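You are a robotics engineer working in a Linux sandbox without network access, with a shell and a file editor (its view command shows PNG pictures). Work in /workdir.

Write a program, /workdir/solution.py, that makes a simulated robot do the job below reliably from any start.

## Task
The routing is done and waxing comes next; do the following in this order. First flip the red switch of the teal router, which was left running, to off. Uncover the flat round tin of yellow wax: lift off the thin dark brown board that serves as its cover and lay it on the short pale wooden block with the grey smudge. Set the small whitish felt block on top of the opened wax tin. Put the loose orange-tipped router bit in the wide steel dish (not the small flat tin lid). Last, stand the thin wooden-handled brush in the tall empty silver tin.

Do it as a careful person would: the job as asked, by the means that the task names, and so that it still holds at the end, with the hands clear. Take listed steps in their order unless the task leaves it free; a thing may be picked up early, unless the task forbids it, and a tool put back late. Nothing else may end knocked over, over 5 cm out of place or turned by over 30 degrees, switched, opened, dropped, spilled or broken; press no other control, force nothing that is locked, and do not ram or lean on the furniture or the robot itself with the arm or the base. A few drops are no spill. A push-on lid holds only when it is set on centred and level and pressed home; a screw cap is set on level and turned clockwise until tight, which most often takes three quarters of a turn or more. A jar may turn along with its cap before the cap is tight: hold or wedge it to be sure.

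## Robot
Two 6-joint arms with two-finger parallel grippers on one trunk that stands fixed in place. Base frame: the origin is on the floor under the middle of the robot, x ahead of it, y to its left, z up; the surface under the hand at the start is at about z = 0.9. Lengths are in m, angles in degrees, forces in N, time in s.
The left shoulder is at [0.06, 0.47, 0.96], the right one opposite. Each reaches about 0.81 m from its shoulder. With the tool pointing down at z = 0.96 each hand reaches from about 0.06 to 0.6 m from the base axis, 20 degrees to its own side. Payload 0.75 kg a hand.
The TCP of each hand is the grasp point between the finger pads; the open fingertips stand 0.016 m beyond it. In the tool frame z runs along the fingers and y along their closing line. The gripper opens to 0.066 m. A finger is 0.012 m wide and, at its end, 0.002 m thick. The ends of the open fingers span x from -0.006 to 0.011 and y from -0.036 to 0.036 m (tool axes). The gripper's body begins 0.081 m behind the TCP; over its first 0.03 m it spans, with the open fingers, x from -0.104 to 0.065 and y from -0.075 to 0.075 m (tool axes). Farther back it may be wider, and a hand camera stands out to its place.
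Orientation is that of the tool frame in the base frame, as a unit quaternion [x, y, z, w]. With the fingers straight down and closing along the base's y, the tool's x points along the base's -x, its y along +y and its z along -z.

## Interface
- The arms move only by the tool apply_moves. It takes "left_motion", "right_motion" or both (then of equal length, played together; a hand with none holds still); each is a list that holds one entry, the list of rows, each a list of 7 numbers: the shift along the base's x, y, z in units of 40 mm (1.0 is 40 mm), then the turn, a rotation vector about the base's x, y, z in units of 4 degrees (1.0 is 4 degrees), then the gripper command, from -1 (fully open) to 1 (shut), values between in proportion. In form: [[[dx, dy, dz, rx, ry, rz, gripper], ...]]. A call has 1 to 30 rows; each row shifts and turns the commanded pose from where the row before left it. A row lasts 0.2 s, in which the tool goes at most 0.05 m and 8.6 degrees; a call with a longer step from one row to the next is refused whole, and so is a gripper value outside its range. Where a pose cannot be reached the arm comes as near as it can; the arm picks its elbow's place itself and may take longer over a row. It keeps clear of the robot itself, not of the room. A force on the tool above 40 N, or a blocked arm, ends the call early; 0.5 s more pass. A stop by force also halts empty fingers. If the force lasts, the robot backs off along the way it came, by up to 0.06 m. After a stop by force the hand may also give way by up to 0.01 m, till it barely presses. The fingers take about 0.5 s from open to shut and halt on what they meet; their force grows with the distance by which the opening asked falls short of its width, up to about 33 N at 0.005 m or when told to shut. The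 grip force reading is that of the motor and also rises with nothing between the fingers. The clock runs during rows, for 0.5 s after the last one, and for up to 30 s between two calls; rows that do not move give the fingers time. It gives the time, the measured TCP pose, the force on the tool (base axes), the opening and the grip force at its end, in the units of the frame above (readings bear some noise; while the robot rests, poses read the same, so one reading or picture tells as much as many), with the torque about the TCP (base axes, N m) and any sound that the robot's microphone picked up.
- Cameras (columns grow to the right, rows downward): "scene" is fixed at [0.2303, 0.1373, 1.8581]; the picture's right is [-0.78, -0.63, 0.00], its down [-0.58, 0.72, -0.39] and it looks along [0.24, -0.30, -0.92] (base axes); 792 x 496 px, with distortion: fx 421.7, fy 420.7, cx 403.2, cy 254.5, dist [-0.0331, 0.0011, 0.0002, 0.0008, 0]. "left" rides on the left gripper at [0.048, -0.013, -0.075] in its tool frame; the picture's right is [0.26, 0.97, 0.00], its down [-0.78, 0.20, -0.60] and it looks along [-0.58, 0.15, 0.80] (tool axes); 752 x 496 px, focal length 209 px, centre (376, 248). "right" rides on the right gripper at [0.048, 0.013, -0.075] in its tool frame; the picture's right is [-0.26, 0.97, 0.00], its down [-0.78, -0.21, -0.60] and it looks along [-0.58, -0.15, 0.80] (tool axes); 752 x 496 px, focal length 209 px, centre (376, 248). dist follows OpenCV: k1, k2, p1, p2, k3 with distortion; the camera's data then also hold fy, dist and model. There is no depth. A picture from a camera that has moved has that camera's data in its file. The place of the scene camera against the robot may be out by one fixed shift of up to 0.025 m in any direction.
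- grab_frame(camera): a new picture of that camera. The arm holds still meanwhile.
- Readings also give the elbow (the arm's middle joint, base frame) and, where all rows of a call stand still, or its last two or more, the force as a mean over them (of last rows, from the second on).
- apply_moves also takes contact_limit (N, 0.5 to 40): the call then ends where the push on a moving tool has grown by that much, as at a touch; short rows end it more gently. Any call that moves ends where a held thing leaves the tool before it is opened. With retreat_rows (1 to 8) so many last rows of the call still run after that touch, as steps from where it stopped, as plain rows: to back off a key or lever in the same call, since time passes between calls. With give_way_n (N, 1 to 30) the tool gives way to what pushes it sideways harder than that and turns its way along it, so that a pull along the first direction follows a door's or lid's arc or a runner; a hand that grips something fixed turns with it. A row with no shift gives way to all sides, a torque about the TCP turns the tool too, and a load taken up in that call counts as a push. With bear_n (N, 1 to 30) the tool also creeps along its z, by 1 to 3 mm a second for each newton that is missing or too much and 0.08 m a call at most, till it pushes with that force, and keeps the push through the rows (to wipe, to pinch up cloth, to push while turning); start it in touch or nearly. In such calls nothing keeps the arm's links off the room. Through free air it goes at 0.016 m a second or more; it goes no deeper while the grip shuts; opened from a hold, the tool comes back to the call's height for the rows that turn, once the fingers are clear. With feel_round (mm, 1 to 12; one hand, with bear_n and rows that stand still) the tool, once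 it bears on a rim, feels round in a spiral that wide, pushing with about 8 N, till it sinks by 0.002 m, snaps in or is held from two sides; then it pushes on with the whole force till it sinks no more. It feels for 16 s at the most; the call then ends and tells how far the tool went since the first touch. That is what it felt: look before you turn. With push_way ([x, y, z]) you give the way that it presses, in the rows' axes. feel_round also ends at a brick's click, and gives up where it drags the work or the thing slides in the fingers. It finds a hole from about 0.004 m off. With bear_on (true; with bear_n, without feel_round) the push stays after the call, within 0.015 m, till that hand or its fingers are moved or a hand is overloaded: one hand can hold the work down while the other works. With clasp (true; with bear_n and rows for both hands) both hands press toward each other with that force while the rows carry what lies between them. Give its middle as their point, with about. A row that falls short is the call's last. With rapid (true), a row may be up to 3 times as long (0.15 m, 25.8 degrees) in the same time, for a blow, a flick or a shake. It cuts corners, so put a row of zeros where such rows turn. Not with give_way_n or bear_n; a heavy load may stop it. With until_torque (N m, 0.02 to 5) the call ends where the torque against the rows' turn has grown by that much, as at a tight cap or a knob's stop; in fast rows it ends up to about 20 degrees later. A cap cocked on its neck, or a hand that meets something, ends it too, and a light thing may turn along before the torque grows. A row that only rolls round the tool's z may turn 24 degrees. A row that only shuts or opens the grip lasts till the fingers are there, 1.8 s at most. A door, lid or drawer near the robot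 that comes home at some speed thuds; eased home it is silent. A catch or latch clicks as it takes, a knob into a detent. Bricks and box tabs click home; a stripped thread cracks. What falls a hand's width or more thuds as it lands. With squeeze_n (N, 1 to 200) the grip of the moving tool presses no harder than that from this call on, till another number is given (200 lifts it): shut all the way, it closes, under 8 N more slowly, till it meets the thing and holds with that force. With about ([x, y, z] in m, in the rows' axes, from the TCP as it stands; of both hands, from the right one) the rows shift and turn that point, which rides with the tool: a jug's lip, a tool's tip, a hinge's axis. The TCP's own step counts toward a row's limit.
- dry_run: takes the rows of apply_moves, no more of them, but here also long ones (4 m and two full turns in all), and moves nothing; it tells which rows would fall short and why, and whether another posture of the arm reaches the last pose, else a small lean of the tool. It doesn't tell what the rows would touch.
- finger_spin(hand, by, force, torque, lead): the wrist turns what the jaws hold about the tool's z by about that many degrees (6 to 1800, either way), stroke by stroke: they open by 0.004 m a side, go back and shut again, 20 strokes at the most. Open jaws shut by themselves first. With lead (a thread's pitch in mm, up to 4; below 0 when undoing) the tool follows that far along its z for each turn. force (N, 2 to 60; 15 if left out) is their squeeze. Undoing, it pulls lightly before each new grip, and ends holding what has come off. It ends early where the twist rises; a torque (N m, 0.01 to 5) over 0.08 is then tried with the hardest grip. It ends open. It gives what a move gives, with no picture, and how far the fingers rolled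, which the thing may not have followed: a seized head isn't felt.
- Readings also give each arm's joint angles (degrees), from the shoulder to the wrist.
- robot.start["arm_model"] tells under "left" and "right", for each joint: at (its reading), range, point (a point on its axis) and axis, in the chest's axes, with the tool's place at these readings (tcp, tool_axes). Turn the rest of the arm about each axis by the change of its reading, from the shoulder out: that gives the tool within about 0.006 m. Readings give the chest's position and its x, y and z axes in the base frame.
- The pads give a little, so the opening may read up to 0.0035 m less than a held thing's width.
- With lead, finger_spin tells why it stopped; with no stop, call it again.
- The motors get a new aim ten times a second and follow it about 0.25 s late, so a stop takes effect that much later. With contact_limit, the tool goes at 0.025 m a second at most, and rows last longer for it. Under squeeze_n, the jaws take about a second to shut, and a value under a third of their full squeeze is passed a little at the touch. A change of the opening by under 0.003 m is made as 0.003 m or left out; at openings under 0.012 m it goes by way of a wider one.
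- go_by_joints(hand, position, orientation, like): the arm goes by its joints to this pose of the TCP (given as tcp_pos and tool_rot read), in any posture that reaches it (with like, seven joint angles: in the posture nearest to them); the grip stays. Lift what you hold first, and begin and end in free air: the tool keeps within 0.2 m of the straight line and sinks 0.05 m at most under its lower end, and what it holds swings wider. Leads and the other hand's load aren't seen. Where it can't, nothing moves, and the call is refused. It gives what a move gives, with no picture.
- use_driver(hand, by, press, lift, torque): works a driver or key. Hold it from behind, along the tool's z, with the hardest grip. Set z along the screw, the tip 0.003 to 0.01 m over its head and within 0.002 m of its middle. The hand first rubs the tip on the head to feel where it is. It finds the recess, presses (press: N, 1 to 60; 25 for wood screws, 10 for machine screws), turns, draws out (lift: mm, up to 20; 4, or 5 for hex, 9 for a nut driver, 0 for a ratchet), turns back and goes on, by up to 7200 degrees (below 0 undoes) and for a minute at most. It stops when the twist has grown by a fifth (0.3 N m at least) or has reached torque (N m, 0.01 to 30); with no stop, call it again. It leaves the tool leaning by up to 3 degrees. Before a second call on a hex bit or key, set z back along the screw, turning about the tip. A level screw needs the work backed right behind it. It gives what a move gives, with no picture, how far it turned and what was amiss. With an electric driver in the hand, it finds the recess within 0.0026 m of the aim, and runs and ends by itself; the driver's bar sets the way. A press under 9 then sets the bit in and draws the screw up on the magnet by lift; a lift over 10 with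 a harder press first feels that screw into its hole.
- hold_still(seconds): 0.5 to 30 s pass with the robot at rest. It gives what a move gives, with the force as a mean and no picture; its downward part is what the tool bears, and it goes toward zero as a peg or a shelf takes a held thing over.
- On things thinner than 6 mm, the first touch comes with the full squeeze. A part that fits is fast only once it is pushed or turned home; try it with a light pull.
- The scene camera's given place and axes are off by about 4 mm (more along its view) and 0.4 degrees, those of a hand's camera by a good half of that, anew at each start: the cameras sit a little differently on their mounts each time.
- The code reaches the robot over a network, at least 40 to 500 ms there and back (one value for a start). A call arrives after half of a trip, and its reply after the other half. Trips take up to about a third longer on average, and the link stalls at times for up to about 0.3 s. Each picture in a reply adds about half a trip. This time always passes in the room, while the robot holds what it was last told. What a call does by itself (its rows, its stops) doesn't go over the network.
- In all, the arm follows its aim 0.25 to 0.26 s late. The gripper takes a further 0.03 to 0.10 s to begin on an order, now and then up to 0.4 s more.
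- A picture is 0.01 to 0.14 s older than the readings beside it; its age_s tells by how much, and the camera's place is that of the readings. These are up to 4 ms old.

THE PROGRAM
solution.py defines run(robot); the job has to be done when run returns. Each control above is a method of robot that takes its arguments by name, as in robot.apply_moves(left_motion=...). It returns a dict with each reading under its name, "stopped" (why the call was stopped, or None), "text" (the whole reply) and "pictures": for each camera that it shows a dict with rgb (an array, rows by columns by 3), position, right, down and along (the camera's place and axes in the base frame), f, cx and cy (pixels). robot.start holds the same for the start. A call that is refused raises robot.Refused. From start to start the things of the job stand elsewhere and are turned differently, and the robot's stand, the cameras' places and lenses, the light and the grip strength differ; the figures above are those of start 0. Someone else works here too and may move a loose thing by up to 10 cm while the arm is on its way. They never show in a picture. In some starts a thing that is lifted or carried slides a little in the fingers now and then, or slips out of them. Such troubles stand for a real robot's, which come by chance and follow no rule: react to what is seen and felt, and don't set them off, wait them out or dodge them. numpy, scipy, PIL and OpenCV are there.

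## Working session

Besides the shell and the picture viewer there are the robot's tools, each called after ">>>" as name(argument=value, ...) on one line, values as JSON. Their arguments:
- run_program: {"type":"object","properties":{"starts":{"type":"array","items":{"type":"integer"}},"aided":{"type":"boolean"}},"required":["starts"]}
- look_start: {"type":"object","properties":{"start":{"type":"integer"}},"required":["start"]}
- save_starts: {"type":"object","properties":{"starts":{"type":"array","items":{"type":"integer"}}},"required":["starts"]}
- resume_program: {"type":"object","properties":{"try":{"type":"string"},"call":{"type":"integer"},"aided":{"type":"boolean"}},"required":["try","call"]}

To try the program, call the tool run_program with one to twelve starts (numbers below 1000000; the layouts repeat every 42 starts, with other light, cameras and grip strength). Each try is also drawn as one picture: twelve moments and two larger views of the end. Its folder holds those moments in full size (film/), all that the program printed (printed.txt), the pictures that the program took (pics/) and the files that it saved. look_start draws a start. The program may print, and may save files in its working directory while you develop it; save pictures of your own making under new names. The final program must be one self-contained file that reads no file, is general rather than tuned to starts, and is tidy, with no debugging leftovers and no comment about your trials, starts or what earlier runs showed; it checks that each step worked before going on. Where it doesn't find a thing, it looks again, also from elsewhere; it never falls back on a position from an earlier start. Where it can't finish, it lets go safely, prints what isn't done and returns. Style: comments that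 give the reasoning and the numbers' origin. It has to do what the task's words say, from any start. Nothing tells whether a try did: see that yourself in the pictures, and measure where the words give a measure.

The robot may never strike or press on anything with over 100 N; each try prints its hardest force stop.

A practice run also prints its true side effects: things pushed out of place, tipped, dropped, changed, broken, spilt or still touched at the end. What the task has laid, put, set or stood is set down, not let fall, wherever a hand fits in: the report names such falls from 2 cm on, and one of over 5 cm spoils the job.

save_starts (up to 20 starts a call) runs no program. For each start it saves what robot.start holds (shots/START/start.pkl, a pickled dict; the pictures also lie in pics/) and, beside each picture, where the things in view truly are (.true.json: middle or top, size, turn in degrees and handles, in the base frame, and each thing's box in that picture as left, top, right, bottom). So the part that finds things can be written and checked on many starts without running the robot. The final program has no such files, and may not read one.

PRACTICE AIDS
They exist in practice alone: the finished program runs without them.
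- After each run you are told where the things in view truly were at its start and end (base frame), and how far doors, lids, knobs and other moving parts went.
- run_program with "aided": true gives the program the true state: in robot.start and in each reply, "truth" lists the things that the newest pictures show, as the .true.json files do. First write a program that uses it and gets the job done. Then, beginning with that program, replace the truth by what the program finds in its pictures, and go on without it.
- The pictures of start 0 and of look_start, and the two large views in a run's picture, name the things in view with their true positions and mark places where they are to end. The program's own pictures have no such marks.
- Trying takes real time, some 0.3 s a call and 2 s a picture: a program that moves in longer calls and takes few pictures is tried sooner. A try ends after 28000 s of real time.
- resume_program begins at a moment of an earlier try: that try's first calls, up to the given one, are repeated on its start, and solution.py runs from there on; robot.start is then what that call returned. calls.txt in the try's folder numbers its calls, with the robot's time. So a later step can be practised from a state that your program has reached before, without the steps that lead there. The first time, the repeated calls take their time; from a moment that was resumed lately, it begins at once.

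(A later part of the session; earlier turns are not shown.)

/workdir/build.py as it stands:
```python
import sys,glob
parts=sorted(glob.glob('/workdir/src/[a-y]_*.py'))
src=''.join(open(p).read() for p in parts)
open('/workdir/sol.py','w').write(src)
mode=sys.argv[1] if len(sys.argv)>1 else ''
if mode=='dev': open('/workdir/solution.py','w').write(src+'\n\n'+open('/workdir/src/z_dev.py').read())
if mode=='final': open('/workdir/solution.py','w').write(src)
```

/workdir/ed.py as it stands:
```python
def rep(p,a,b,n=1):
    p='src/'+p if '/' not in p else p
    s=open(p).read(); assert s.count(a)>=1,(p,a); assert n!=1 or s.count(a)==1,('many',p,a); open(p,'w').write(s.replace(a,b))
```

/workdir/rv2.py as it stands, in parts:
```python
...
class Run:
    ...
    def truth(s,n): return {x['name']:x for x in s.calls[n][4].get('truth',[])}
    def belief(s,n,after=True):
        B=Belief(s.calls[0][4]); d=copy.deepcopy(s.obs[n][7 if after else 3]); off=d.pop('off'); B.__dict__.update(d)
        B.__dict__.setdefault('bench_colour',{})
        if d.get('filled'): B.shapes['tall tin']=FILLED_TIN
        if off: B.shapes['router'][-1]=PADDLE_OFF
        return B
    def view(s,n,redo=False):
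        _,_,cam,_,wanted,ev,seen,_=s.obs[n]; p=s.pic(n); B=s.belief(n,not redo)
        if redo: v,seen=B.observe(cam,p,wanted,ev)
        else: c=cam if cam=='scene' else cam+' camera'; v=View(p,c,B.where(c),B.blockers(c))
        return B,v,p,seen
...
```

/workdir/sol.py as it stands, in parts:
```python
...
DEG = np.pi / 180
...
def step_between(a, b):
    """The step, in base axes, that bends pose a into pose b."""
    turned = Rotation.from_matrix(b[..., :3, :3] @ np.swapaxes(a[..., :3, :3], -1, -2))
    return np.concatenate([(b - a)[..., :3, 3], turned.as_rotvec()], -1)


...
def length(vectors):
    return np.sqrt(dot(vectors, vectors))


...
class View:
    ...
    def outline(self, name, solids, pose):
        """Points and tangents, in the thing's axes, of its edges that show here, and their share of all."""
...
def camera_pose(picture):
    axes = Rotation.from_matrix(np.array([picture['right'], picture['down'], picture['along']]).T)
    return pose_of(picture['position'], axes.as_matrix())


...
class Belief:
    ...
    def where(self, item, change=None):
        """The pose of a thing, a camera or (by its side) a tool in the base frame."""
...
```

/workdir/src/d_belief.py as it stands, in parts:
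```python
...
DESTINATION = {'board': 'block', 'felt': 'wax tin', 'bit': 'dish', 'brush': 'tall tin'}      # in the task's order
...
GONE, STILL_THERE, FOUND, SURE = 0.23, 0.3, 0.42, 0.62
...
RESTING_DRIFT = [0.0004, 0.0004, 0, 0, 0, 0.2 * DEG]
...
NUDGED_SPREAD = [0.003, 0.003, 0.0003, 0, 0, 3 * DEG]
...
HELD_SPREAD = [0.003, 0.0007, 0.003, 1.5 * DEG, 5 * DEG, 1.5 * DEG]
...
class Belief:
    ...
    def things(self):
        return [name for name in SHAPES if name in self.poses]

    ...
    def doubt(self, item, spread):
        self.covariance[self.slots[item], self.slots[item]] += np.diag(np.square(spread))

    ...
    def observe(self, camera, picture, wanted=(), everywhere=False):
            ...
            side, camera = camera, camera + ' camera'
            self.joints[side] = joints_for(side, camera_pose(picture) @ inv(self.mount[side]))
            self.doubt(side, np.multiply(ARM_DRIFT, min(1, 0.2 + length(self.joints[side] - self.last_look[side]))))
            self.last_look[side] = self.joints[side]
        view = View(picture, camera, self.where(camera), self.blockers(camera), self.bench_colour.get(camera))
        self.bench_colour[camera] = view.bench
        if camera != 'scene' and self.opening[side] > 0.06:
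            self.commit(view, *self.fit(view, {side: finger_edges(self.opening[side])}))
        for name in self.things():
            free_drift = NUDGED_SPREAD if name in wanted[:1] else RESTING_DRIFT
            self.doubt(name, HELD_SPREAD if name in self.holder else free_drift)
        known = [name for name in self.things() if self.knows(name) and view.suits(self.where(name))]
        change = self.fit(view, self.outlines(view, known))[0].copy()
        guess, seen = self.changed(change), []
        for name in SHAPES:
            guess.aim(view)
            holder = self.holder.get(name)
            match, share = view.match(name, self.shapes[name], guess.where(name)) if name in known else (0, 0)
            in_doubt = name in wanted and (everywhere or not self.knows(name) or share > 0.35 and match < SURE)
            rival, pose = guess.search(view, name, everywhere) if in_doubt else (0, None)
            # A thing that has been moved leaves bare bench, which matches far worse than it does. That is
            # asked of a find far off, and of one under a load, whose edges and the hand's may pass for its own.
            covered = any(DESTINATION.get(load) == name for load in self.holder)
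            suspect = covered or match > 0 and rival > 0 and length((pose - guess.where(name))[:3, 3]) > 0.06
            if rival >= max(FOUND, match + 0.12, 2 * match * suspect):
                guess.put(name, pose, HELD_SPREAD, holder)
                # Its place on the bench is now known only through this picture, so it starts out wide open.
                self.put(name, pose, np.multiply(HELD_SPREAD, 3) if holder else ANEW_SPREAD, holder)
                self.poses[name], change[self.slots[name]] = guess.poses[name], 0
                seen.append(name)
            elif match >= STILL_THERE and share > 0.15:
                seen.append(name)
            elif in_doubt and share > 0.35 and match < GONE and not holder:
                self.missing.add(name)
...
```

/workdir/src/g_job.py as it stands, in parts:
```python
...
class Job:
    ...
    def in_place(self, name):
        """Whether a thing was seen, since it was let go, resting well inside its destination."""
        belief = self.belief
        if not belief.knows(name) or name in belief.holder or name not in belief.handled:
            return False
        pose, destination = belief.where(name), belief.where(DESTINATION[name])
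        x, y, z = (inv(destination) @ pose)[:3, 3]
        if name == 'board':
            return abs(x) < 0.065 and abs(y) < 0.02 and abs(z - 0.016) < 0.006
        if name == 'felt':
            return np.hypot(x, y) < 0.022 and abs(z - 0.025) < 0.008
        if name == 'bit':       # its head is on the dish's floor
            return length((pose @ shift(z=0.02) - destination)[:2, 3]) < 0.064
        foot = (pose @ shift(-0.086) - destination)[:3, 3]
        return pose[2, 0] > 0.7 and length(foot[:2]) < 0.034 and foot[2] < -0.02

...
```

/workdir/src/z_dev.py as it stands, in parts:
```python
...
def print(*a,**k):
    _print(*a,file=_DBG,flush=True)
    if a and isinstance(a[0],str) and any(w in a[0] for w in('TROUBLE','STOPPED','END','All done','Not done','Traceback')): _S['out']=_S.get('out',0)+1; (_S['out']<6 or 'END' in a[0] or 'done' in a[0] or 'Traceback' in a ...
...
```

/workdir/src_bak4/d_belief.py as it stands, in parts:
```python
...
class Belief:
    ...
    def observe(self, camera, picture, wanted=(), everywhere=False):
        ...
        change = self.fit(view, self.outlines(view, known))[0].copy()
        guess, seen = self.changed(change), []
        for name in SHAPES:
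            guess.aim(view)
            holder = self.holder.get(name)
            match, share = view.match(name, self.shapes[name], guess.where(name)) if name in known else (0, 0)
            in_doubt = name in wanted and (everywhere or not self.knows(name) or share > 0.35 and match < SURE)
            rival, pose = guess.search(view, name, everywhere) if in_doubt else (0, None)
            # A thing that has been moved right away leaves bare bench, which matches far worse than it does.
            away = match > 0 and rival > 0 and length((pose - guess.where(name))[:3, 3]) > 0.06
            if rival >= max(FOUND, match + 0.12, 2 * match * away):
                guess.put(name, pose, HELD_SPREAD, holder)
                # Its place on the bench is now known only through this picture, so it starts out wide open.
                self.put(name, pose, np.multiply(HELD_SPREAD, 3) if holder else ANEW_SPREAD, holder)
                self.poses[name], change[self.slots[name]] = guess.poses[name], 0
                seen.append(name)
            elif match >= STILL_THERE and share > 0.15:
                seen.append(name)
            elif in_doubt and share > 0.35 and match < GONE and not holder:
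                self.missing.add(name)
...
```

```bash
cd /workdir && export OMP_NUM_THREADS=1 && ./dd 022.236 44 52 "board block"; ./dd 022.236 69 110 "board block"; python3 - <<'EOF'
from rv2 import *
R=Run('022.236')
for n in list(range(47,55))+list(range(71,82)):
    T=R.truth(n); print(n,[(k[:6],T[k]['centre'],T[k].get('tilt')) for k in('walnut scrap','maple offcut','thin maple shelf') if k in T])
for n in (3,5,8,10,28,30,39,40,43,47,52,54,56): 
    B=R.belief(n); e=B.errors['left']; print(n,(e[:6]/DEG).round(1),(e[6:]*1e3).round(1),(step_between(camera_pose(R.calls[0][4]['pictures']['scene']),B.where('scene'))*[1e3,1e3,1e3,57,57,57]).round(1))
EOF
python3 rv2.py 022.236:47,52,54,56,75,77 crop board
```

```text
 44 reach x1 miss 3.0 [ 1. 2.5 -0.9]
 45 reach x1 miss 2.8 [-1.2 -2.2 0.7]
 46 t91 look left 0.1s board 0.67/1.0 mv4 e[10 -1 5] block? 0.00/0.0 mv0 e[14 -8 0]
 47 t91 look scene 0.3s board 0.62/0.3 mv3 e[11 -1 7] block 0.64/0.2 mv10 e[ 13 -16 0]
 49 reach x2 miss 9.3 [ 1.5 -0.9 8.1]
 52 t98 look left 0.1s board 0.95/1.0 mv7 e[14 -6 9]
 69 reach x1 miss 2.6 [-1.7 -0.1 -1.3]
 70 t128 look left 0.1s board 0.86/1.0 mv1 e[13 -3 7] block 0.50/0.2 mv3 e[16 0 0]
 72 reach x2 miss 9.8 [ 1.8 -0.5 8.4]
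 75 t134 look left 0.1s board 0.95/1.0 mv2 e[12 -1 6]
 77 t139 look scene 1.0s board 0.90/1.0 mv2 e[11 0 7] block 0.60/0.9 mv3 e[16 -2 0]
 77 pick board left cost 7.1 az -18 tilt 49 q [18 44 58 0 29 1] into block leg [ 0 0 62] 0.3s
 77 pick board left cost 5.2 az -18 tilt 41 q [18 43 55 0 41 0] into bench leg [-31 10 50] 0.2s
 79 t146 look left 0.1s board 0.93/1.0 mv2 e[12 -2 7]
 79 pick board left cost 6.7 az -18 tilt 49 q [18 44 58 0 29 0] into block leg [ 0 0 62] 0.2s
 79 pick board left cost 4.9 az -18 tilt 49 q [18 44 58 0 29 0] into bench leg [ 0 0 62] 0.1s
 80 reach x1 miss 2.1 [-0.6 -0.4 -1.6]
 81 t148 look left 0.1s board 0.90/1.0 mv1 e[12 -1 7]
 82 reach x1 miss 1.6 [ 0.6 -1. 0.5]
 83 shut 49.0
 86 t155 look left 0.1s board 0.74/1.0 mv1 e[11 0 7]
 86 leave left cost 0.9 az -18 tilt 48 q [18 44 58 0 30 0] into block leg [ 0 0 62] 0.0s
 88 t157 look left 0.1s board 0.73/1.0 mv3 e[ 9 -2 4] block 0.80/0.5 mv3 e[13 1 0]
 88 leave left cost 1.1 az -18 tilt 48 q [18 43 59 0 30 -1] into block leg [ 0 0 62] 0.0s
 90 t159 look left 0.1s board 0.73/1.0 mv1 e[11 -2 5] block? 0.00/0.0 mv0 e[13 1 0]
 91 t159 look scene 0.2s board? 0.64/0.1 mv0 e[11 -2 4] block? 0.00/0.0 mv0 e[13 1 0]
 91 leave left cost 1.0 az -19 tilt 48 q [18 43 59 1 30 -1] into block leg [ 0 0 62] 0.0s
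 91 reach x0 miss 3.1 [-0.9 -2.4 0.8] F
 92 reach x1 miss 0.5 [ 0. -0.2 -0. ]
 93 t162 look left 0.1s board 0.72/1.0 mv0 e[11 -2 4] block? 0.00/0.0 mv0 e[13 1 0]
 94 t162 look scene 0.2s board 0.61/0.2 mv4 e[11 -3 5] block 0.57/0.3 mv8 e[15 4 0]
 96 reach x2 miss 7.7 [0.9 1.3 6.8]
 99 t169 look left 0.1s board 0.93/1.0 mv3 e[10 -3 5]
101 t174 look scene 0.9s board 0.91/1.0 mv2 e[11 -1 5] block 0.48/0.9 mv2 e[15 5 0]
101 pick felt left cost 6.2 az -65 tilt 41 q [ 47 38 68 20 36 -44] into wax tin leg [ 0 0 62] 1.3s
101 pick felt left cost 6.3 az -65 tilt 41 q [ 47 38 68 20 36 -44] into bench leg [ 0 0 62] 2.0s
103 t184 look left 0.2s
103 pick felt left cost 8.4 az -69 tilt 41 q [ 46 39 67 24 39 -51] into wax tin leg [ 0 0 62] 1.2s
103 pick felt left cost 8.5 az -69 tilt 41 q [ 46 39 67 24 39 -51] into bench leg [ 0 0 62] 1.6s
104 reach x1 miss 2.0 [-0.4 -1.5 0.8]
105 t189 look left 0.3s
107 reach x2 miss 1.0 [ 0.3 -0.4 -0.7]
108 shut 45.6
47 [('walnut', [0.72, 0.244, 0.933], 4), ('maple ', [0.718, 0.253, 0.91], 0), ('thin m', [1.005, 0.302, 0.903], 0)]
48 [('walnut', [0.723, 0.245, 0.927], 1), ('maple ', [0.718, 0.253, 0.91], 0), ('thin m', [1.005, 0.302, 0.903], 0)]
49 [('walnut', [0.723, 0.245, 0.926], 1), ('maple ', [0.718, 0.253, 0.91], 0), ('thin m', [1.005, 0.302, 0.903], 0)]
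50 [('walnut', [0.723, 0.245, 0.926], 0), ('maple ', [0.718, 0.253, 0.91], 0), ('thin m', [1.005, 0.302, 0.903], 0)]
51 [('walnut', [0.718, 0.247, 0.926], 0), ('maple ', [0.713, 0.255, 0.91], 0)]
52 [('walnut', [0.718, 0.247, 0.926], 0), ('maple ', [0.713, 0.255, 0.91], 0)]
53 [('walnut', [0.718, 0.247, 0.926], 0), ('maple ', [0.713, 0.255, 0.91], 0)]
54 [('walnut', [0.718, 0.247, 0.926], 0), ('maple ', [0.713, 0.255, 0.91], 0)]
71 [('walnut', [0.721, 0.255, 0.926], 1), ('maple ', [0.713, 0.255, 0.91], 0), ('thin m', [1.005, 0.302, 0.903], 0)]
72 [('walnut', [0.721, 0.255, 0.926], 1), ('maple ', [0.713, 0.255, 0.91], 0), ('thin m', [1.005, 0.302, 0.903], 0)]
73 [('walnut', [0.721, 0.254, 0.926], 0), ('maple ', [0.713, 0.255, 0.91], 0), ('thin m', [1.005, 0.302, 0.903], 0)]
74 [('walnut', [0.721, 0.254, 0.926], 0), ('maple ', [0.713, 0.255, 0.91], 0)]
75 [('walnut', [0.721, 0.254, 0.926], 0), ('maple ', [0.713, 0.255, 0.91], 0)]
76 [('walnut', [0.721, 0.254, 0.926], 0), ('maple ', [0.713, 0.255, 0.91], 0)]
77 [('walnut', [0.721, 0.254, 0.926], 0), ('maple ', [0.713, 0.255, 0.91], 0)]
78 [('walnut', [0.721, 0.254, 0.926], 0), ('maple ', [0.713, 0.255, 0.91], 0), ('thin m', [1.005, 0.299, 0.914], 0)]
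79 [('walnut', [0.721, 0.254, 0.926], 0), ('maple ', [0.713, 0.255, 0.91], 0), ('thin m', [1.005, 0.299, 0.914], 0)]
80 [('walnut', [0.721, 0.254, 0.926], 0), ('maple ', [0.713, 0.255, 0.91], 0), ('thin m', [1.005, 0.302, 0.903], 0)]
81 [('walnut', [0.721, 0.254, 0.926], 0), ('maple ', [0.713, 0.255, 0.91], 0), ('thin m', [1.005, 0.302, 0.903], 0)]
3 [0. 0. 0. 0. 0. 0.] [0. 0. 0.] [-5.1  6.2 10.8 -0.3 -0.4  0. ]
5 [ 0.1 -0.  -0.2 -0.7 -2.2 -0.9] [ 0.5 -0.5  0.2] [-9.8 10.2  9.3 -0.3 -0.3  0.1]
8 [ 0.3 -0.2 -0.2 -0.7 -1.8 -1.2] [-0.5 -0.3  0. ] [-12.1   0.2   8.9   0.3  -0.3  -0.3]
10 [ 0.3 -0.3 -0.1 -0.8 -1.8 -1.2] [-0.7 -0.4 -0. ] [-14.4  -1.1   9.8   0.4  -0.4  -0.3]
28 [ 0.1 -0.3 -0.1 -0.7 -1.8 -1.5] [-0.5  0.2 -0.1] [-13.1   1.2   8.9   0.4  -0.4  -0.4]
30 [ 0.  -0.  -0.1 -0.7 -2.1 -1.7] [-0.7  0.5  0.4] [-12.    0.8   8.8   0.3  -0.4  -0.5]
39 [ 0.5  0.2 -0.5 -1.  -2.  -1.1] [-0.5  1.5 -0.1] [-13.2   0.1   8.8   0.3  -0.4  -0.3]
40 [ 0.5  0.2 -0.5 -1.  -2.1 -1.1] [-0.6  1.7 -0.1] [-13.6   0.5   8.7   0.3  -0.4  -0.3]
43 [ 0.5  0.2 -0.5 -1.1 -2.3 -1.2] [-0.3  1.8  0. ] [-13.9   1.2   9.    0.3  -0.4  -0.3]
47 [ 0.5  0.1 -0.5 -1.2 -2.5 -1.3] [-0.1  1.9 -0. ] [-14.6   1.6   9.5   0.3  -0.4  -0.3]
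52 [ 0.5  0.1 -0.5 -0.5 -3.4 -1. ] [0.8 1.8 0.4] [-14.2   2.7   9.4   0.3  -0.4  -0.2]
54 [ 0.5  0.  -0.5 -0.5 -3.4 -0.9] [0.9 1.9 0.4] [-14.3   3.1   9.7   0.3  -0.4  -0.3]
56 [ 0.6 -0.  -0.5 -1.4 -3.3 -0.7] [0.4 2.2 0.5] [-14.8   2.5   9.9   0.3  -0.4  -0.2]
```

View /workdir/v/a.png

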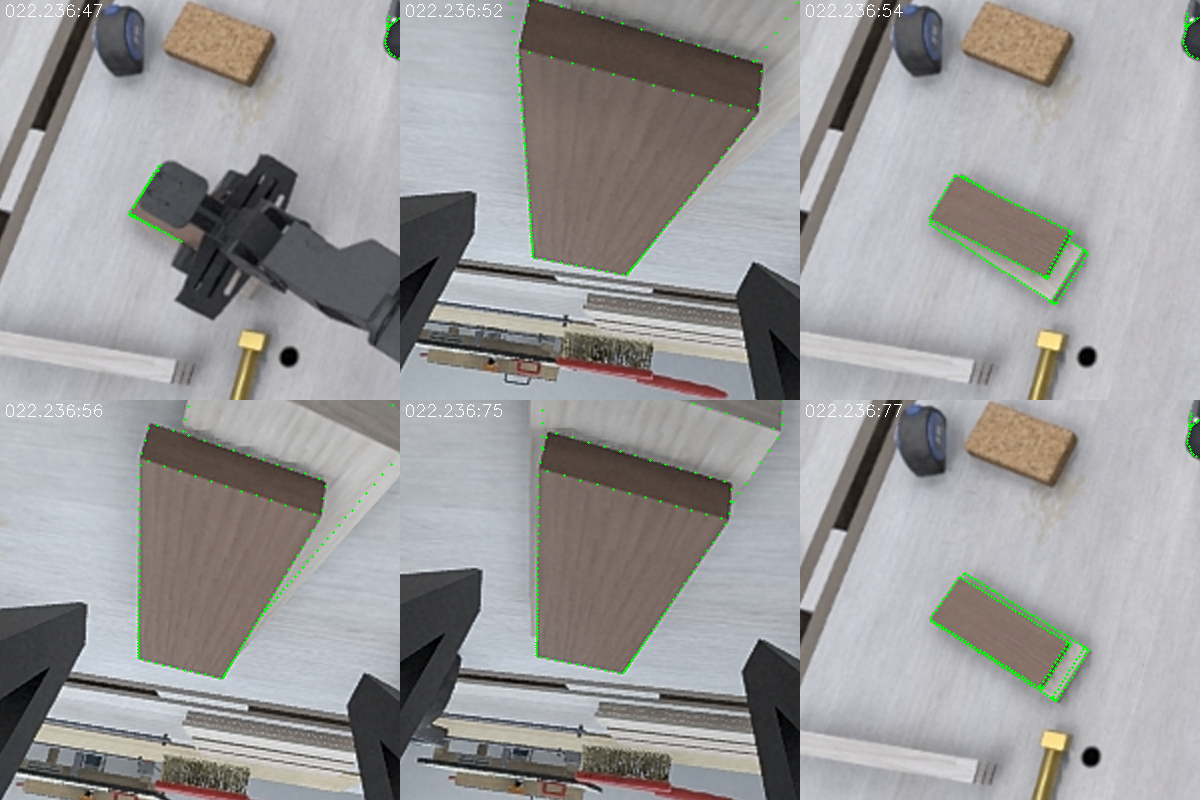

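```bash
cd /workdir && export OMP_NUM_THREADS=1 && python3 - <<'EOF'
from ed import rep
rep('d_belief.py','''        for name in self.things():
            free_drift = NUDGED_SPREAD if name in wanted[:1] else RESTING_DRIFT
            self.doubt(name, HELD_SPREAD if name in self.holder else free_drift)
''','''        # Where a load is to go, its edges and the hand's may pass for those of what lies under them.
        covered = [DESTINATION[name] for name in DESTINATION if name in self.holder]
        for name in self.things():
            glimpsed = name in covered and view.outline(name, self.shapes[name], self.where(name))[2] < 0.5
            free_drift = NUDGED_SPREAD if name in wanted[:1] and not glimpsed else RESTING_DRIFT
            self.doubt(name, HELD_SPREAD if name in self.holder else free_drift)
''')
rep('d_belief.py','''            # A thing that has been moved leaves bare bench, which matches far worse than it does. That is
            # asked of a find far off, and of one under a load, whose edges and the hand's may pass for its own.
            covered = any(DESTINATION.get(load) == name for load in self.holder)
            suspect = covered or match > 0 and rival > 0 and length((pose - guess.where(name))[:3, 3]) > 0.06
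            if rival >= max(FOUND, match + 0.12, 2 * match * suspect):
''','''            # A thing that has been moved right away leaves bare bench, which matches far worse than it does.
            away = match > 0 and rival > 0 and length((pose - guess.where(name))[:3, 3]) > 0.06
            if rival >= max(FOUND, match + 0.12, 2 * match * (away or name in covered)):
''')
rep('g_job.py','''        if name == 'board':
            return abs(x) < 0.065 and abs(y) < 0.02 and abs(z - 0.016) < 0.006
        if name == 'felt':
            return np.hypot(x, y) < 0.022 and abs(z - 0.025) < 0.008
''','''        level = abs(pose[2, 2]) > 0.98      # within 11 degrees; heights are only good to 10 mm at full stretch
        if name == 'board':
            return level and abs(x) < 0.065 and abs(y) < 0.02 and abs(z - 0.016) < 0.012
        if name == 'felt':
            return level and np.hypot(x, y) < 0.022 and abs(z - 0.025) < 0.012
''')
EOF
python3 build.py; (timeout 560 python3 sr.py '022_*,021_*,017_*,016_*' board > o1.txt 2>&1 &  timeout 560 python3 sr.py '022_*,021_*' felt,bit,brush > o2.txt 2>&1; wait); grep -v "False, True" o1.txt | cut -c1-200 | tail -20; grep -v "False, True" o2.txt | grep -v 021_start227 | cut -c1-200 | tail -30
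python3 - <<'EOF'
from rv2 import *
t=[]
for d in sorted(glob.glob('runs/022_*')+glob.glob('runs/021_*')):
    R=Run(d)
    for k in('board','felt'):
        ns=[n for n in R.obs if k in R.obs[n][7]['handled'] and k not in R.obs[n][7]['holder']]
        t.append(round(max([np.degrees(np.arccos(min(1,abs(R.obs[n][7]['poses'][k][2,2])))) for n in ns]),1))
print(np.array(t).reshape(-1,2).T)
EOF
```

```text
021_start229 43 scene board old [ 15. -28.   1.] new [ 0. -0.  1.] [('board', True, False, [0.93, 0.61]), ('block', True, False, [0.35, 0.56])]
021_start229 46 left board old [ 20. -21.   1.] new [ 0. -0.  1.] [('board', True, False, [0.91, 0.72]), ('block', False, False, [0.0, 0.0])]
021_start229 49 left board old [ 20. -20.   1.] new [-0.  0.  1.] [('board', True, False, [0.93, 0.72]), ('block', False, False, [0.0, 0.0])]
021_start229 50 scene board old [ -0. -15.   2.] new [-0. -0.  2.] [('board', True, False, [0.93, 0.62]), ('block', True, False, [0.35, 0.62])]
021_start229 53 left board old [  1. -12.   1.] new [-1.  0.  1.] [('board', True, False, [0.91, 0.72]), ('block', False, False, [0.0, 0.0])]
021_start229 57 left board old [ -0. -10.   2.] new [-3. -2.  2.] [('board', True, False, [0.92, 0.72]), ('block', True, False, [0.68, 0.26])]
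022_start234 45 scene board old [  0. -13.   2.] new [-1. -8.  2.] [('board', True, False, [0.49, 0.47]), ('block', True, False, [0.38, 0.47])]
/workdir/sol.py:488: RuntimeWarning: invalid value encountered in divide
  score = (found * on_rim).sum(1) / on_rim.sum(1)
022_start236 42 left board old [-7.  3.  4.] new [-9.  4. -2.] [('board', True, False, [0.65, 0.98]), ('block', True, False, [0.55, 0.2])]
022_start236 43 scene board old [-4.  7.  5.] new [-10.   4.  -3.] [('board', False, False, [0.54, 0.21]), ('block', True, False, [0.49, 0.37])]
022_start236 46 left board old [-4.  7.  5.] new [-9.  4. -2.] [('board', True, False, [0.67, 0.97]), ('block', False, False, [0.08, 0.1])]
022_start236 47 scene board old [-2. 14.  6.] new [-4.  2.  1.] [('board', True, False, [0.56, 0.37]), ('block', True, False, [0.44, 0.32])]
022_start239 42 scene board old [ 8. -7.  1.] new [ 0. -0.  1.] [('board', True, False, [0.49, 0.35]), ('block', True, False, [0.47, 0.36])]
022_start239 44 left board old [ 8. -6.  1.] new [-0.  0.  1.] [('board', True, False, [0.8, 1.0]), ('block', False, False, [0.0, 0.0])]
022_start239 45 scene board old [ 11. -10.   1.] new [-1.  1.  1.] [('board', False, False, [0.5, 0.14]), ('block', True, False, [0.44, 0.36])]
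022_start239 48 left board old [ 11. -11.   1.] new [-1. -0.  1.] [('board', True, False, [0.8, 1.0]), ('block', True, False, [0.55, 0.28])]
022_start239 49 scene board old [ 13. -19.   1.] new [-1. -0.  1.] [('board', True, False, [0.56, 0.28]), ('block', True, False, [0.4, 0.42])]
board 173 xy old [ 1.1  3.   7.7 15.4 31.5] new [ 0.9  1.9  3.5  6.  10.2] z old [1.2 3.2 7.4] new [1.  2.8 7.5]
felt 63 xy old [1.8 2.5 2.8 3.6 4.2] new [1.6 2.2 2.8 3.6 4.2] z old [1.4 3.2 4.7] new [1.4 3.  4.8]
bit 70 xy old [1.7 3.1 4.4 5.7 5.9] new [1.8 3.1 4.1 5.1 6.2] z old [ 3.   5.5 12.5] new [3.2 7.1 8.9]
brush 92 xy old [ 2.3  4.  10.1 23.7 25.6] new [1.5 2.4 3.6 4.2 5. ] z old [ 1.9  5.5 32.4] new [2.2 4.6 9.4]
[[0.5 2.2 1.2 0.5 1.6 0.2 0.5 1.  0.4 0.5 1.  0.7 1.  2.3 0.6 0.8 0.7 1.1 0.6 2.1 1.1 0.7 0.6 0.6]
 [2.  5.  4.9 3.  2.7 1.6 5.4 1.3 2.  2.4 6.1 1.1 5.4 4.3 2.2 0.6 0.3 1.4 5.5 0.6 5.5 1.1 6.1 1.8]]
```

```bash
cd /workdir && ls && wc -l src/*.py && grep -n "on_rim" src/c_seeing.py && cat build.py
```

```text
bf.py
build.py
cal.py
cal2.py
cc.py
cd.py
colst.py
crop.py
cz.py
d
dbg.txt
dd
dv.py
e1.py
ed.py
ex1.py
ex2.py
ex3.py
ex4.py
explore_head.py
fb.py
final_v1.py
fing.py
fing2.py
fl.py
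fo.py
fr.py
ft.py
ft2.py
fz.py
geo.py
gp.py
grid.py
jl.py
kin.py
la.py
lay.py
m1.py
mc.py
mont.py
nb.py
nb2.py
nd.py
o1.txt
o2.txt
outl.py
pics
rect.py
rl.py
rp.py
runs
rv.py
rv2.py
sheet.py
shots
sl.py
sol.py
sol_old.py
sol_t.py
solution.py
sr.py
src
src_bak1
src_bak2
src_bak3
src_bak4
start0
sv.py
t0.py
t1.py
t2.py
t3.py
t4.py
t5.py
t6.py
t7.py
t8.py
tab.py
tb.py
tmove.py
tp.py
tplan.py
tr.py
ts.py
v
zoom.py
   136 src/a_geometry.py
   164 src/b_shapes.py
   251 src/c_seeing.py
   401 src/d_belief.py
   403 src/e_planner.py
   119 src/f_arms.py
   353 src/g_job.py
    96 src/z_dev.py
  1923 total
185:        on_rim = (dot(eyes[:, :, None] - edges[:, :1], edges[:, 2:]) > 0).sum(-1) == 1
188:        score = (found * on_rim).sum(1) / on_rim.sum(1)
import sys,glob
parts=sorted(glob.glob('/workdir/src/[a-y]_*.py'))
src=''.join(open(p).read() for p in parts)
open('/workdir/sol.py','w').write(src)
mode=sys.argv[1] if len(sys.argv)>1 else ''
if mode=='dev': open('/workdir/solution.py','w').write(src+'\n\n'+open('/workdir/src/z_dev.py').read())
if mode=='final': open('/workdir/solution.py','w').write(src)
```

```bash
cd /workdir && sed -i 's|score = (found \* on_rim).sum(1) / on_rim.sum(1)|score = (found * on_rim).sum(1) / np.maximum(on_rim.sum(1), 1)|' src/c_seeing.py && cp -r src src_bak5 && python3 build.py final && cat src/a_geometry.py src/b_shapes.py
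```

```text
"""Switch the router off, open the wax tin, and put felt, router bit and brush in their places.

Every thing is a rigid shape model. One Kalman filter (Belief) fits the models' edges to the
pictures, and so learns where the things are, how the cameras sit and how far the joints'
readings are off. The Planner tries many grasps, set-downs and ways against these models and
takes the one with the most room. Each step ends with a look, and is done again if it failed.
Lengths are in metres, angles in radians, poses are 4 x 4 matrices (or stacks of them).
"""
import copy
import itertools
from collections import Counter, namedtuple

import cv2
import numpy as np
from scipy import ndimage
from scipy.spatial import ConvexHull
from scipy.spatial.transform import Rotation

BENCH = 0.9             # height of the bench top, from the robot's description
DEG = np.pi / 180
inv = np.linalg.inv


# ---------------------------------------------------------------- poses

def shift(x=0.0, y=0.0, z=0.0):
    offset = np.stack(np.broadcast_arrays(x, y, z), -1)
    pose = np.tile(np.eye(4), offset.shape[:-1] + (1, 1))
    pose[..., :3, 3] = offset
    return pose


def turn(axis, angle):
    i, j = {'x': (1, 2), 'y': (2, 0), 'z': (0, 1)}[axis]
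    pose = np.tile(np.eye(4), np.shape(angle) + (1, 1))
    pose[..., i, i] = pose[..., j, j] = np.cos(angle)
    pose[..., j, i], pose[..., i, j] = np.sin(angle), -np.sin(angle)
    return pose


def pose_of(position, axes):
    pose = shift(*np.moveaxis(position, -1, 0))
    pose[..., :3, :3] = axes
    return pose


def bend(pose, step):
    """The pose shifted and turned about its own origin by a step (shift, rotation vector), or by each of many."""
    return pose_of(pose[:3, 3] + step[..., :3], Rotation.from_rotvec(step[..., 3:]).as_matrix() @ pose[:3, :3])


def step_between(a, b):
    """The step, in base axes, that bends pose a into pose b."""
    turned = Rotation.from_matrix(b[..., :3, :3] @ np.swapaxes(a[..., :3, :3], -1, -2))
    return np.concatenate([(b - a)[..., :3, 3], turned.as_rotvec()], -1)


def apart(a, b):
    """How far two poses differ, counting a turn by what it does to a point 0.05 m out."""
    return length((b - a)[..., :3, 3]) + 0.05 * np.sqrt(((b - a)[..., :3, :3] ** 2).sum((-1, -2)) / 2)


def rotate(pose, vectors):
    return vectors @ np.swapaxes(pose[..., :3, :3], -1, -2)


def place(pose, points):
    return rotate(pose, points) + pose[..., None, :3, 3]


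def dot(a, b):
    return np.einsum('...i,...i', a, b)


def length(vectors):
    return np.sqrt(dot(vectors, vectors))


def unit(vectors):
    return vectors / (length(vectors)[..., None] + 1e-12)


def combinations(*choices):
    """Every combination of the choices, as one flat array per choice."""
    return [grid.ravel() for grid in np.meshgrid(*choices, indexing='ij')]


# ---------------------------------------------------------------- arm kinematics

# Link lengths and the crank of the upper arm, worked out from robot.start["arm_model"].
UPPER_ARM, FOREARM, HAND, CRANK = 0.30585, 0.3, 0.1998, 11.227 * DEG
SIDES = {'left': -1, 'right': 1}        # the left arm's rolling joints count the other way
# The joints' ranges, less room for the readings' error. The wrist also stays short of in line, where
# a small step of the tool asks for a large one of the joints. And the elbow stays well bent: friction
# reads as up to 22 N over the sine of its bend, which stops the arm (40 N) in free air at 44 degrees.
LOWEST = np.array([-120, -95, 47, -160, 14, -166]) * DEG
HIGHEST = np.array([120, 64, 165, 160, 118, 166]) * DEG


def shoulder(side):
    return np.array([0.06, -0.47 * SIDES[side], 0.96])


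def links(side, joints):
    """Poses of the upper arm, the forearm and the tool."""
    s, q = SIDES[side], np.moveaxis(joints, -1, 0)
    upper = shift(*shoulder(side)) @ turn('z', s * q[0]) @ turn('y', q[1] + CRANK)
    fore = upper @ shift(z=UPPER_ARM) @ turn('y', q[2] - CRANK)
    wrist = fore @ shift(z=FOREARM) @ turn('z', s * q[3]) @ turn('y', q[4]) @ turn('z', s * q[5])
    return upper, fore, wrist @ shift(z=HAND)


def tool_at(side, joints):
    return links(side, joints)[2]


def joints_for(side, tool):
    """Joints (elbow up, wrist bent forward) for a tool pose; too far comes out as a straight elbow."""
    s = SIDES[side]
    wrist = tool[..., :3, 3] - HAND * tool[..., :3, 2] - shoulder(side)
    reach = np.clip(length(wrist), 0.05, UPPER_ARM + FOREARM - 1e-6)
    azimuth = np.arctan2(wrist[..., 1], wrist[..., 0])
    polar = np.arctan2(length(wrist[..., :2]), wrist[..., 2])
    upper = polar - np.arccos((UPPER_ARM ** 2 + reach ** 2 - FOREARM ** 2) / (2 * UPPER_ARM * reach))
    fore = polar + np.arccos((FOREARM ** 2 + reach ** 2 - UPPER_ARM ** 2) / (2 * FOREARM * reach))
    m = turn('y', -fore) @ turn('z', -azimuth) @ tool
    return np.stack([s * azimuth, upper - CRANK, fore - upper + CRANK,
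                     s * np.arctan2(m[..., 1, 2], m[..., 0, 2]), np.arccos(np.clip(m[..., 2, 2], -1, 1)),
                     s * np.arctan2(m[..., 2, 1], -m[..., 2, 0])], -1)


def pointing(azimuth, tilt, roll=0.0):
    """Tool axes with the fingers leaning by tilt from straight down towards the azimuth."""
    return turn('z', azimuth) @ turn('y', np.pi - tilt) @ turn('z', roll)


# ---------------------------------------------------------------- shapes

class Solid:
    """A convex body, with sample points on its edges and faces.

    colour names its entry in COLOURS. outline tells which edges show in a picture: 'all', only the
    'silhouette' (dark or rounded bodies), the 'rims' of a cup's mouth and floor, or None (a rough
    stand-in that only takes up room). A hollow solid is a cup, open at its top.
    """

    def __init__(self, corners, colour=None, outline=None, hollow=False):
        self.corners = corners = np.array(corners, float)
        self.colour, self.outline, self.hollow = colour, outline, hollow
        hull = ConvexHull(corners)
        self.planes = np.unique(hull.equations.round(7), axis=0)
        self.centre = (corners.min(0) + corners.max(0)) / 2
        self.radius = length(corners - self.centre).max()
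        edges, faces = [], []
        for i, triangle in enumerate(hull.simplices):
            normal = hull.equations[i, :3]
            for k, j in enumerate(hull.neighbors[i]):
                a, b = corners[np.delete(triangle, k)]
                if j > i and normal @ hull.equations[j, :3] < 0.9999:
                    n = max(1, round(length(b - a) / 0.004))
                    edges += [[a + (b - a) * (t + 0.5) / n, unit(b - a), normal, hull.equations[j, :3]]
                              for t in range(n)]
            a, b, c = corners[triangle]
            n = int(max(length(b - a), length(c - a), length(c - b)) / 0.004) + 1
            u, v = combinations(np.arange(n + 1) / n, np.arange(n + 1) / n)
            points = (a + np.outer(u, b - a) + np.outer(v, c - a))[u + v < 1.0001]
            faces.append(np.c_[points, np.tile(normal, (len(points), 1))])
        self.edges = np.array(edges)            # point, tangent, and the two faces' normals
        self.faces = np.vstack(faces)           # point and normal
        # Spots for judging the colour keep away from the faces' rims, where pixels are mixed.
        points, normals = np.split(self.faces[::len(self.faces) // 400 + 1], 2, axis=1)
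        outward = points - self.centre
        self.spots = points - 0.25 * (outward - normals * dot(outward, normals)[:, None]), normals

    def skin(self, spacing):
        """The corners, and further points on the surface about this far apart."""
        points = np.vstack([self.corners, self.edges[:, 0], self.faces[:, :3]])
        firsts = np.unique(np.floor(points / spacing + 1e-3), axis=0, return_index=True)[1]
        return points[np.union1d(firsts, range(len(self.corners)))]

    def distance(self, points, filled=False):
        """Distance to the surface (of a cup as if filled, if so asked), negative inside; too small near an edge."""
        beyond = points @ self.planes[:, :3].T + self.planes[:, 3]
        if filled or not self.hollow:
            return beyond.max(-1)
        wall = beyond[..., np.abs(self.planes[:, 2]) < 0.9].max(-1)
        return np.hypot(wall, np.maximum(points[..., 2] - self.corners[:, 2].max(), 0)) - 0.002

    def colour_at(self, pose):
        """Felt turns yellow on the wax, whose top is 0.03 m up. Lower down, yellow is the brush's handle."""
        return 'waxed felt' if self.colour == 'felt' and pose[2, 3] > BENCH + 0.036 else self.colour

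    def surface_over(self, points, up):
        """Where lines from points inside, going this way, come out."""
        rising = self.planes[self.planes[:, :3] @ up > 0.01]
        return points + np.outer((-(points @ rising[:, :3].T + rising[:, 3]) / (rising[:, :3] @ up)).min(1), up)

    def hides(self, eye, points):
        """Which points have this body between them and the eye."""
        rays = points - eye
        to_centre = self.centre - eye
        along = np.clip(rays @ to_centre / length(rays) ** 2, 0, 1)
        near = length(rays * along[:, None] - to_centre) < self.radius
        slope = rays[near] @ self.planes[:, :3].T + 1e-12
        at = -(self.planes[:, :3] @ eye + self.planes[:, 3]) / slope
        entry, leave = np.where(slope < 0, at, -np.inf), np.where(slope > 0, at, np.inf).min(1)
        end = 1 - 0.002 / length(rays[near])    # a point does not hide behind its own surface
        hidden = (entry.max(1) < np.minimum(leave, end)) & (leave > 0)
        if self.hollow:
            hidden &= (self.planes[entry.argmax(1), 2] < 0.9) | (leave < end)
        near[near] = hidden
        return near


def box(x, y, z, **kind):
    """A box from its spans; a single number is a span that far to both sides."""
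    spans = [(-s, s) if np.isscalar(s) else s for s in (x, y, z)]
    return Solid(list(itertools.product(*spans)), **kind)


def lathe(profile, pose=np.eye(4), facets=24, **kind):
    """A body of revolution about z from its (radius, z) profile."""
    angles = np.arange(facets) * 2 * np.pi / facets
    rings = [np.c_[r * np.cos(angles), r * np.sin(angles), np.full(facets, z)] for r, z in profile]
    return Solid(place(pose, np.vstack(rings)), **kind)


def knob(y):
    return lathe([(0.011, -0.02), (0.0205, -0.008), (0.0205, 0.008), (0.011, 0.02)],
                 shift(0, y, 0.085) @ turn('x', 90 * DEG), 12, colour='black', outline='silhouette')


def paddle(angle):
    """The router's switch: it swings 24 degrees up (on) or down (off) about a pivot in the housing."""
    corners = box((-0.022, 0), 0.008, 0.003).corners
    return Solid(place(shift(-0.036, 0, 0.135) @ turn('y', angle), corners), 'red', 'silhouette')


PADDLE_ON, PADDLE_OFF = paddle(24 * DEG), paddle(-24 * DEG)

# The things' sizes, measured in calibrated close-ups. The origin is in the middle of each thing;
# the router's is under its base, with x pointing away from the switch.
SHAPES = {
    'router': [box(0.05, 0.033, (0.176, 0.222), colour='black', outline='silhouette'),      # battery
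               box(0.041, 0.041, (0, 0.008), outline='silhouette'),                         # base
               knob(0.08), knob(-0.08),
               box(0.008, 0.062, (0.077, 0.093)),                                           # knobs' stems
               box(0.034, 0.038, (0.008, 0.098)),                                           # posts, gearbox
               lathe([(0.036, 0.09), (0.036, 0.168)], facets=12),                           # motor
               box(0.047, 0.032, (0.168, 0.176)),                                           # collar
               PADDLE_ON],
    'board': [box(0.07, 0.025, 0.006, colour='walnut', outline='all')],
    'wax tin': [lathe([(0.042, -0.015), (0.042, 0.015)], facets=32, colour='wax', outline='all')],
    'block': [box(0.08, 0.029, 0.01, colour='maple', outline='all')],
    'dish': [lathe([(0.064, -0.01), (0.074, 0.021)], facets=48, colour='steel', outline='rims', hollow=True),
             lathe([(0.064, -0.021), (0.064, -0.01)])],                                     # its thick floor
    'tall tin': [lathe([(0.034, -0.0425), (0.034, 0.0425)], facets=32, colour='tin', outline='all', hollow=True)],
    'bit': [lathe([(0.009, 0.012), (0.009, 0.03)], facets=16, colour='orange', outline='silhouette'),
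            lathe([(0.0032, -0.03), (0.0032, 0.012)], facets=8, outline='silhouette')],
    'brush': [box((-0.086, 0.041), 0.0062, 0.0035, colour='beech', outline='silhouette'),
              box((0.041, 0.063), 0.0072, 0.004, colour='steel', outline='silhouette'),
              box((0.063, 0.086), 0.007, 0.0035, colour='bristle', outline='silhouette')],
    'felt': [box(0.0325, 0.0225, 0.01, colour='felt', outline='all')],
}
# With the brush in it, the tall tin's bright inside takes on the wood's tint.
FILLED_TIN = [Solid(SHAPES['tall tin'][0].corners, 'filled tin', 'all', hollow=True)]
SKINS = {name: np.vstack([solid.skin(0.012) for solid in solids]) for name, solids in SHAPES.items()}

# The gripper in tool axes: the spans given in the robot's description, split up by what pictures show.
TIP, PAD_X, WIDEST = 0.016, 0.0025, 0.066       # fingertips' z, middle of the pads, full opening
PALM = [box(0.022, 0.075, (-0.1, -0.077)),                      # rail
        box((-0.062, 0.022), 0.024, (-0.135, -0.09)),           # motor
        box((-0.105, -0.06), 0.023, (-0.132, -0.085)),          # housing opposite the camera
        box(0.03, 0.03, (-0.23, -0.135))]                       # wrist
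CAMERA_BODY = box((0.022, 0.065), 0.026, (-0.1, -0.074))
# A finger's cross-sections (x, y, z). The fingers part towards their roots, so the camera sees between shut ones.
FINGER_SECTIONS = [((-0.004, 0.009), (0, 0.002), [TIP]), ((-0.027, 0.027), (0.0055, 0.028), [-0.05]),
                   ((-0.022, 0.022), (0.0075, 0.03), [-0.077])]
FINGERS = {s: Solid([(x, s * y, z) for section in FINGER_SECTIONS for x, y, z in itertools.product(*section)])
           for s in (-1, 1)}
LINKS = [lathe([(0.045, 0), (0.045, UPPER_ARM)], facets=8), lathe([(0.04, -0.03), (0.035, FOREARM)], facets=8)]
PALM_SKIN = np.vstack([solid.skin(0.022) for solid in PALM + [CAMERA_BODY]])
FINGER_SKINS = {s: solid.skin(0.011) for s, solid in FINGERS.items()}
FOREARM_SKIN = LINKS[1].skin(0.04)
# A finger's outline as its own camera sees it (outer ridge, tip, inner edge), fitted to pictures.
FINGER_OUTLINE = np.array([[0.0178, 0.0237, -0.0334], [0.0075, 0.001, 0.0181],
                           [-0.0024, 0.0004, 0.0167], [-0.0254, 0.0066, -0.0495]])


def finger_edges(opening):
    """Points and tangents along both fingers' outlines."""
    lines = [(a + t * (b - a) + [0, opening / 2, 0], unit(b - a)) for a, b, count in
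             zip(FINGER_OUTLINE, FINGER_OUTLINE[1:], (14, 3, 14)) for t in (np.arange(count) + 0.7) / (count + 0.7)]
    return np.vstack([lines, np.multiply(lines, [1, -1, 1])]).transpose(1, 0, 2)


def gripper_skin(opening):
    return np.vstack([skin + [0, s * opening / 2, 0] for s, skin in FINGER_SKINS.items()] + [PALM_SKIN])
```

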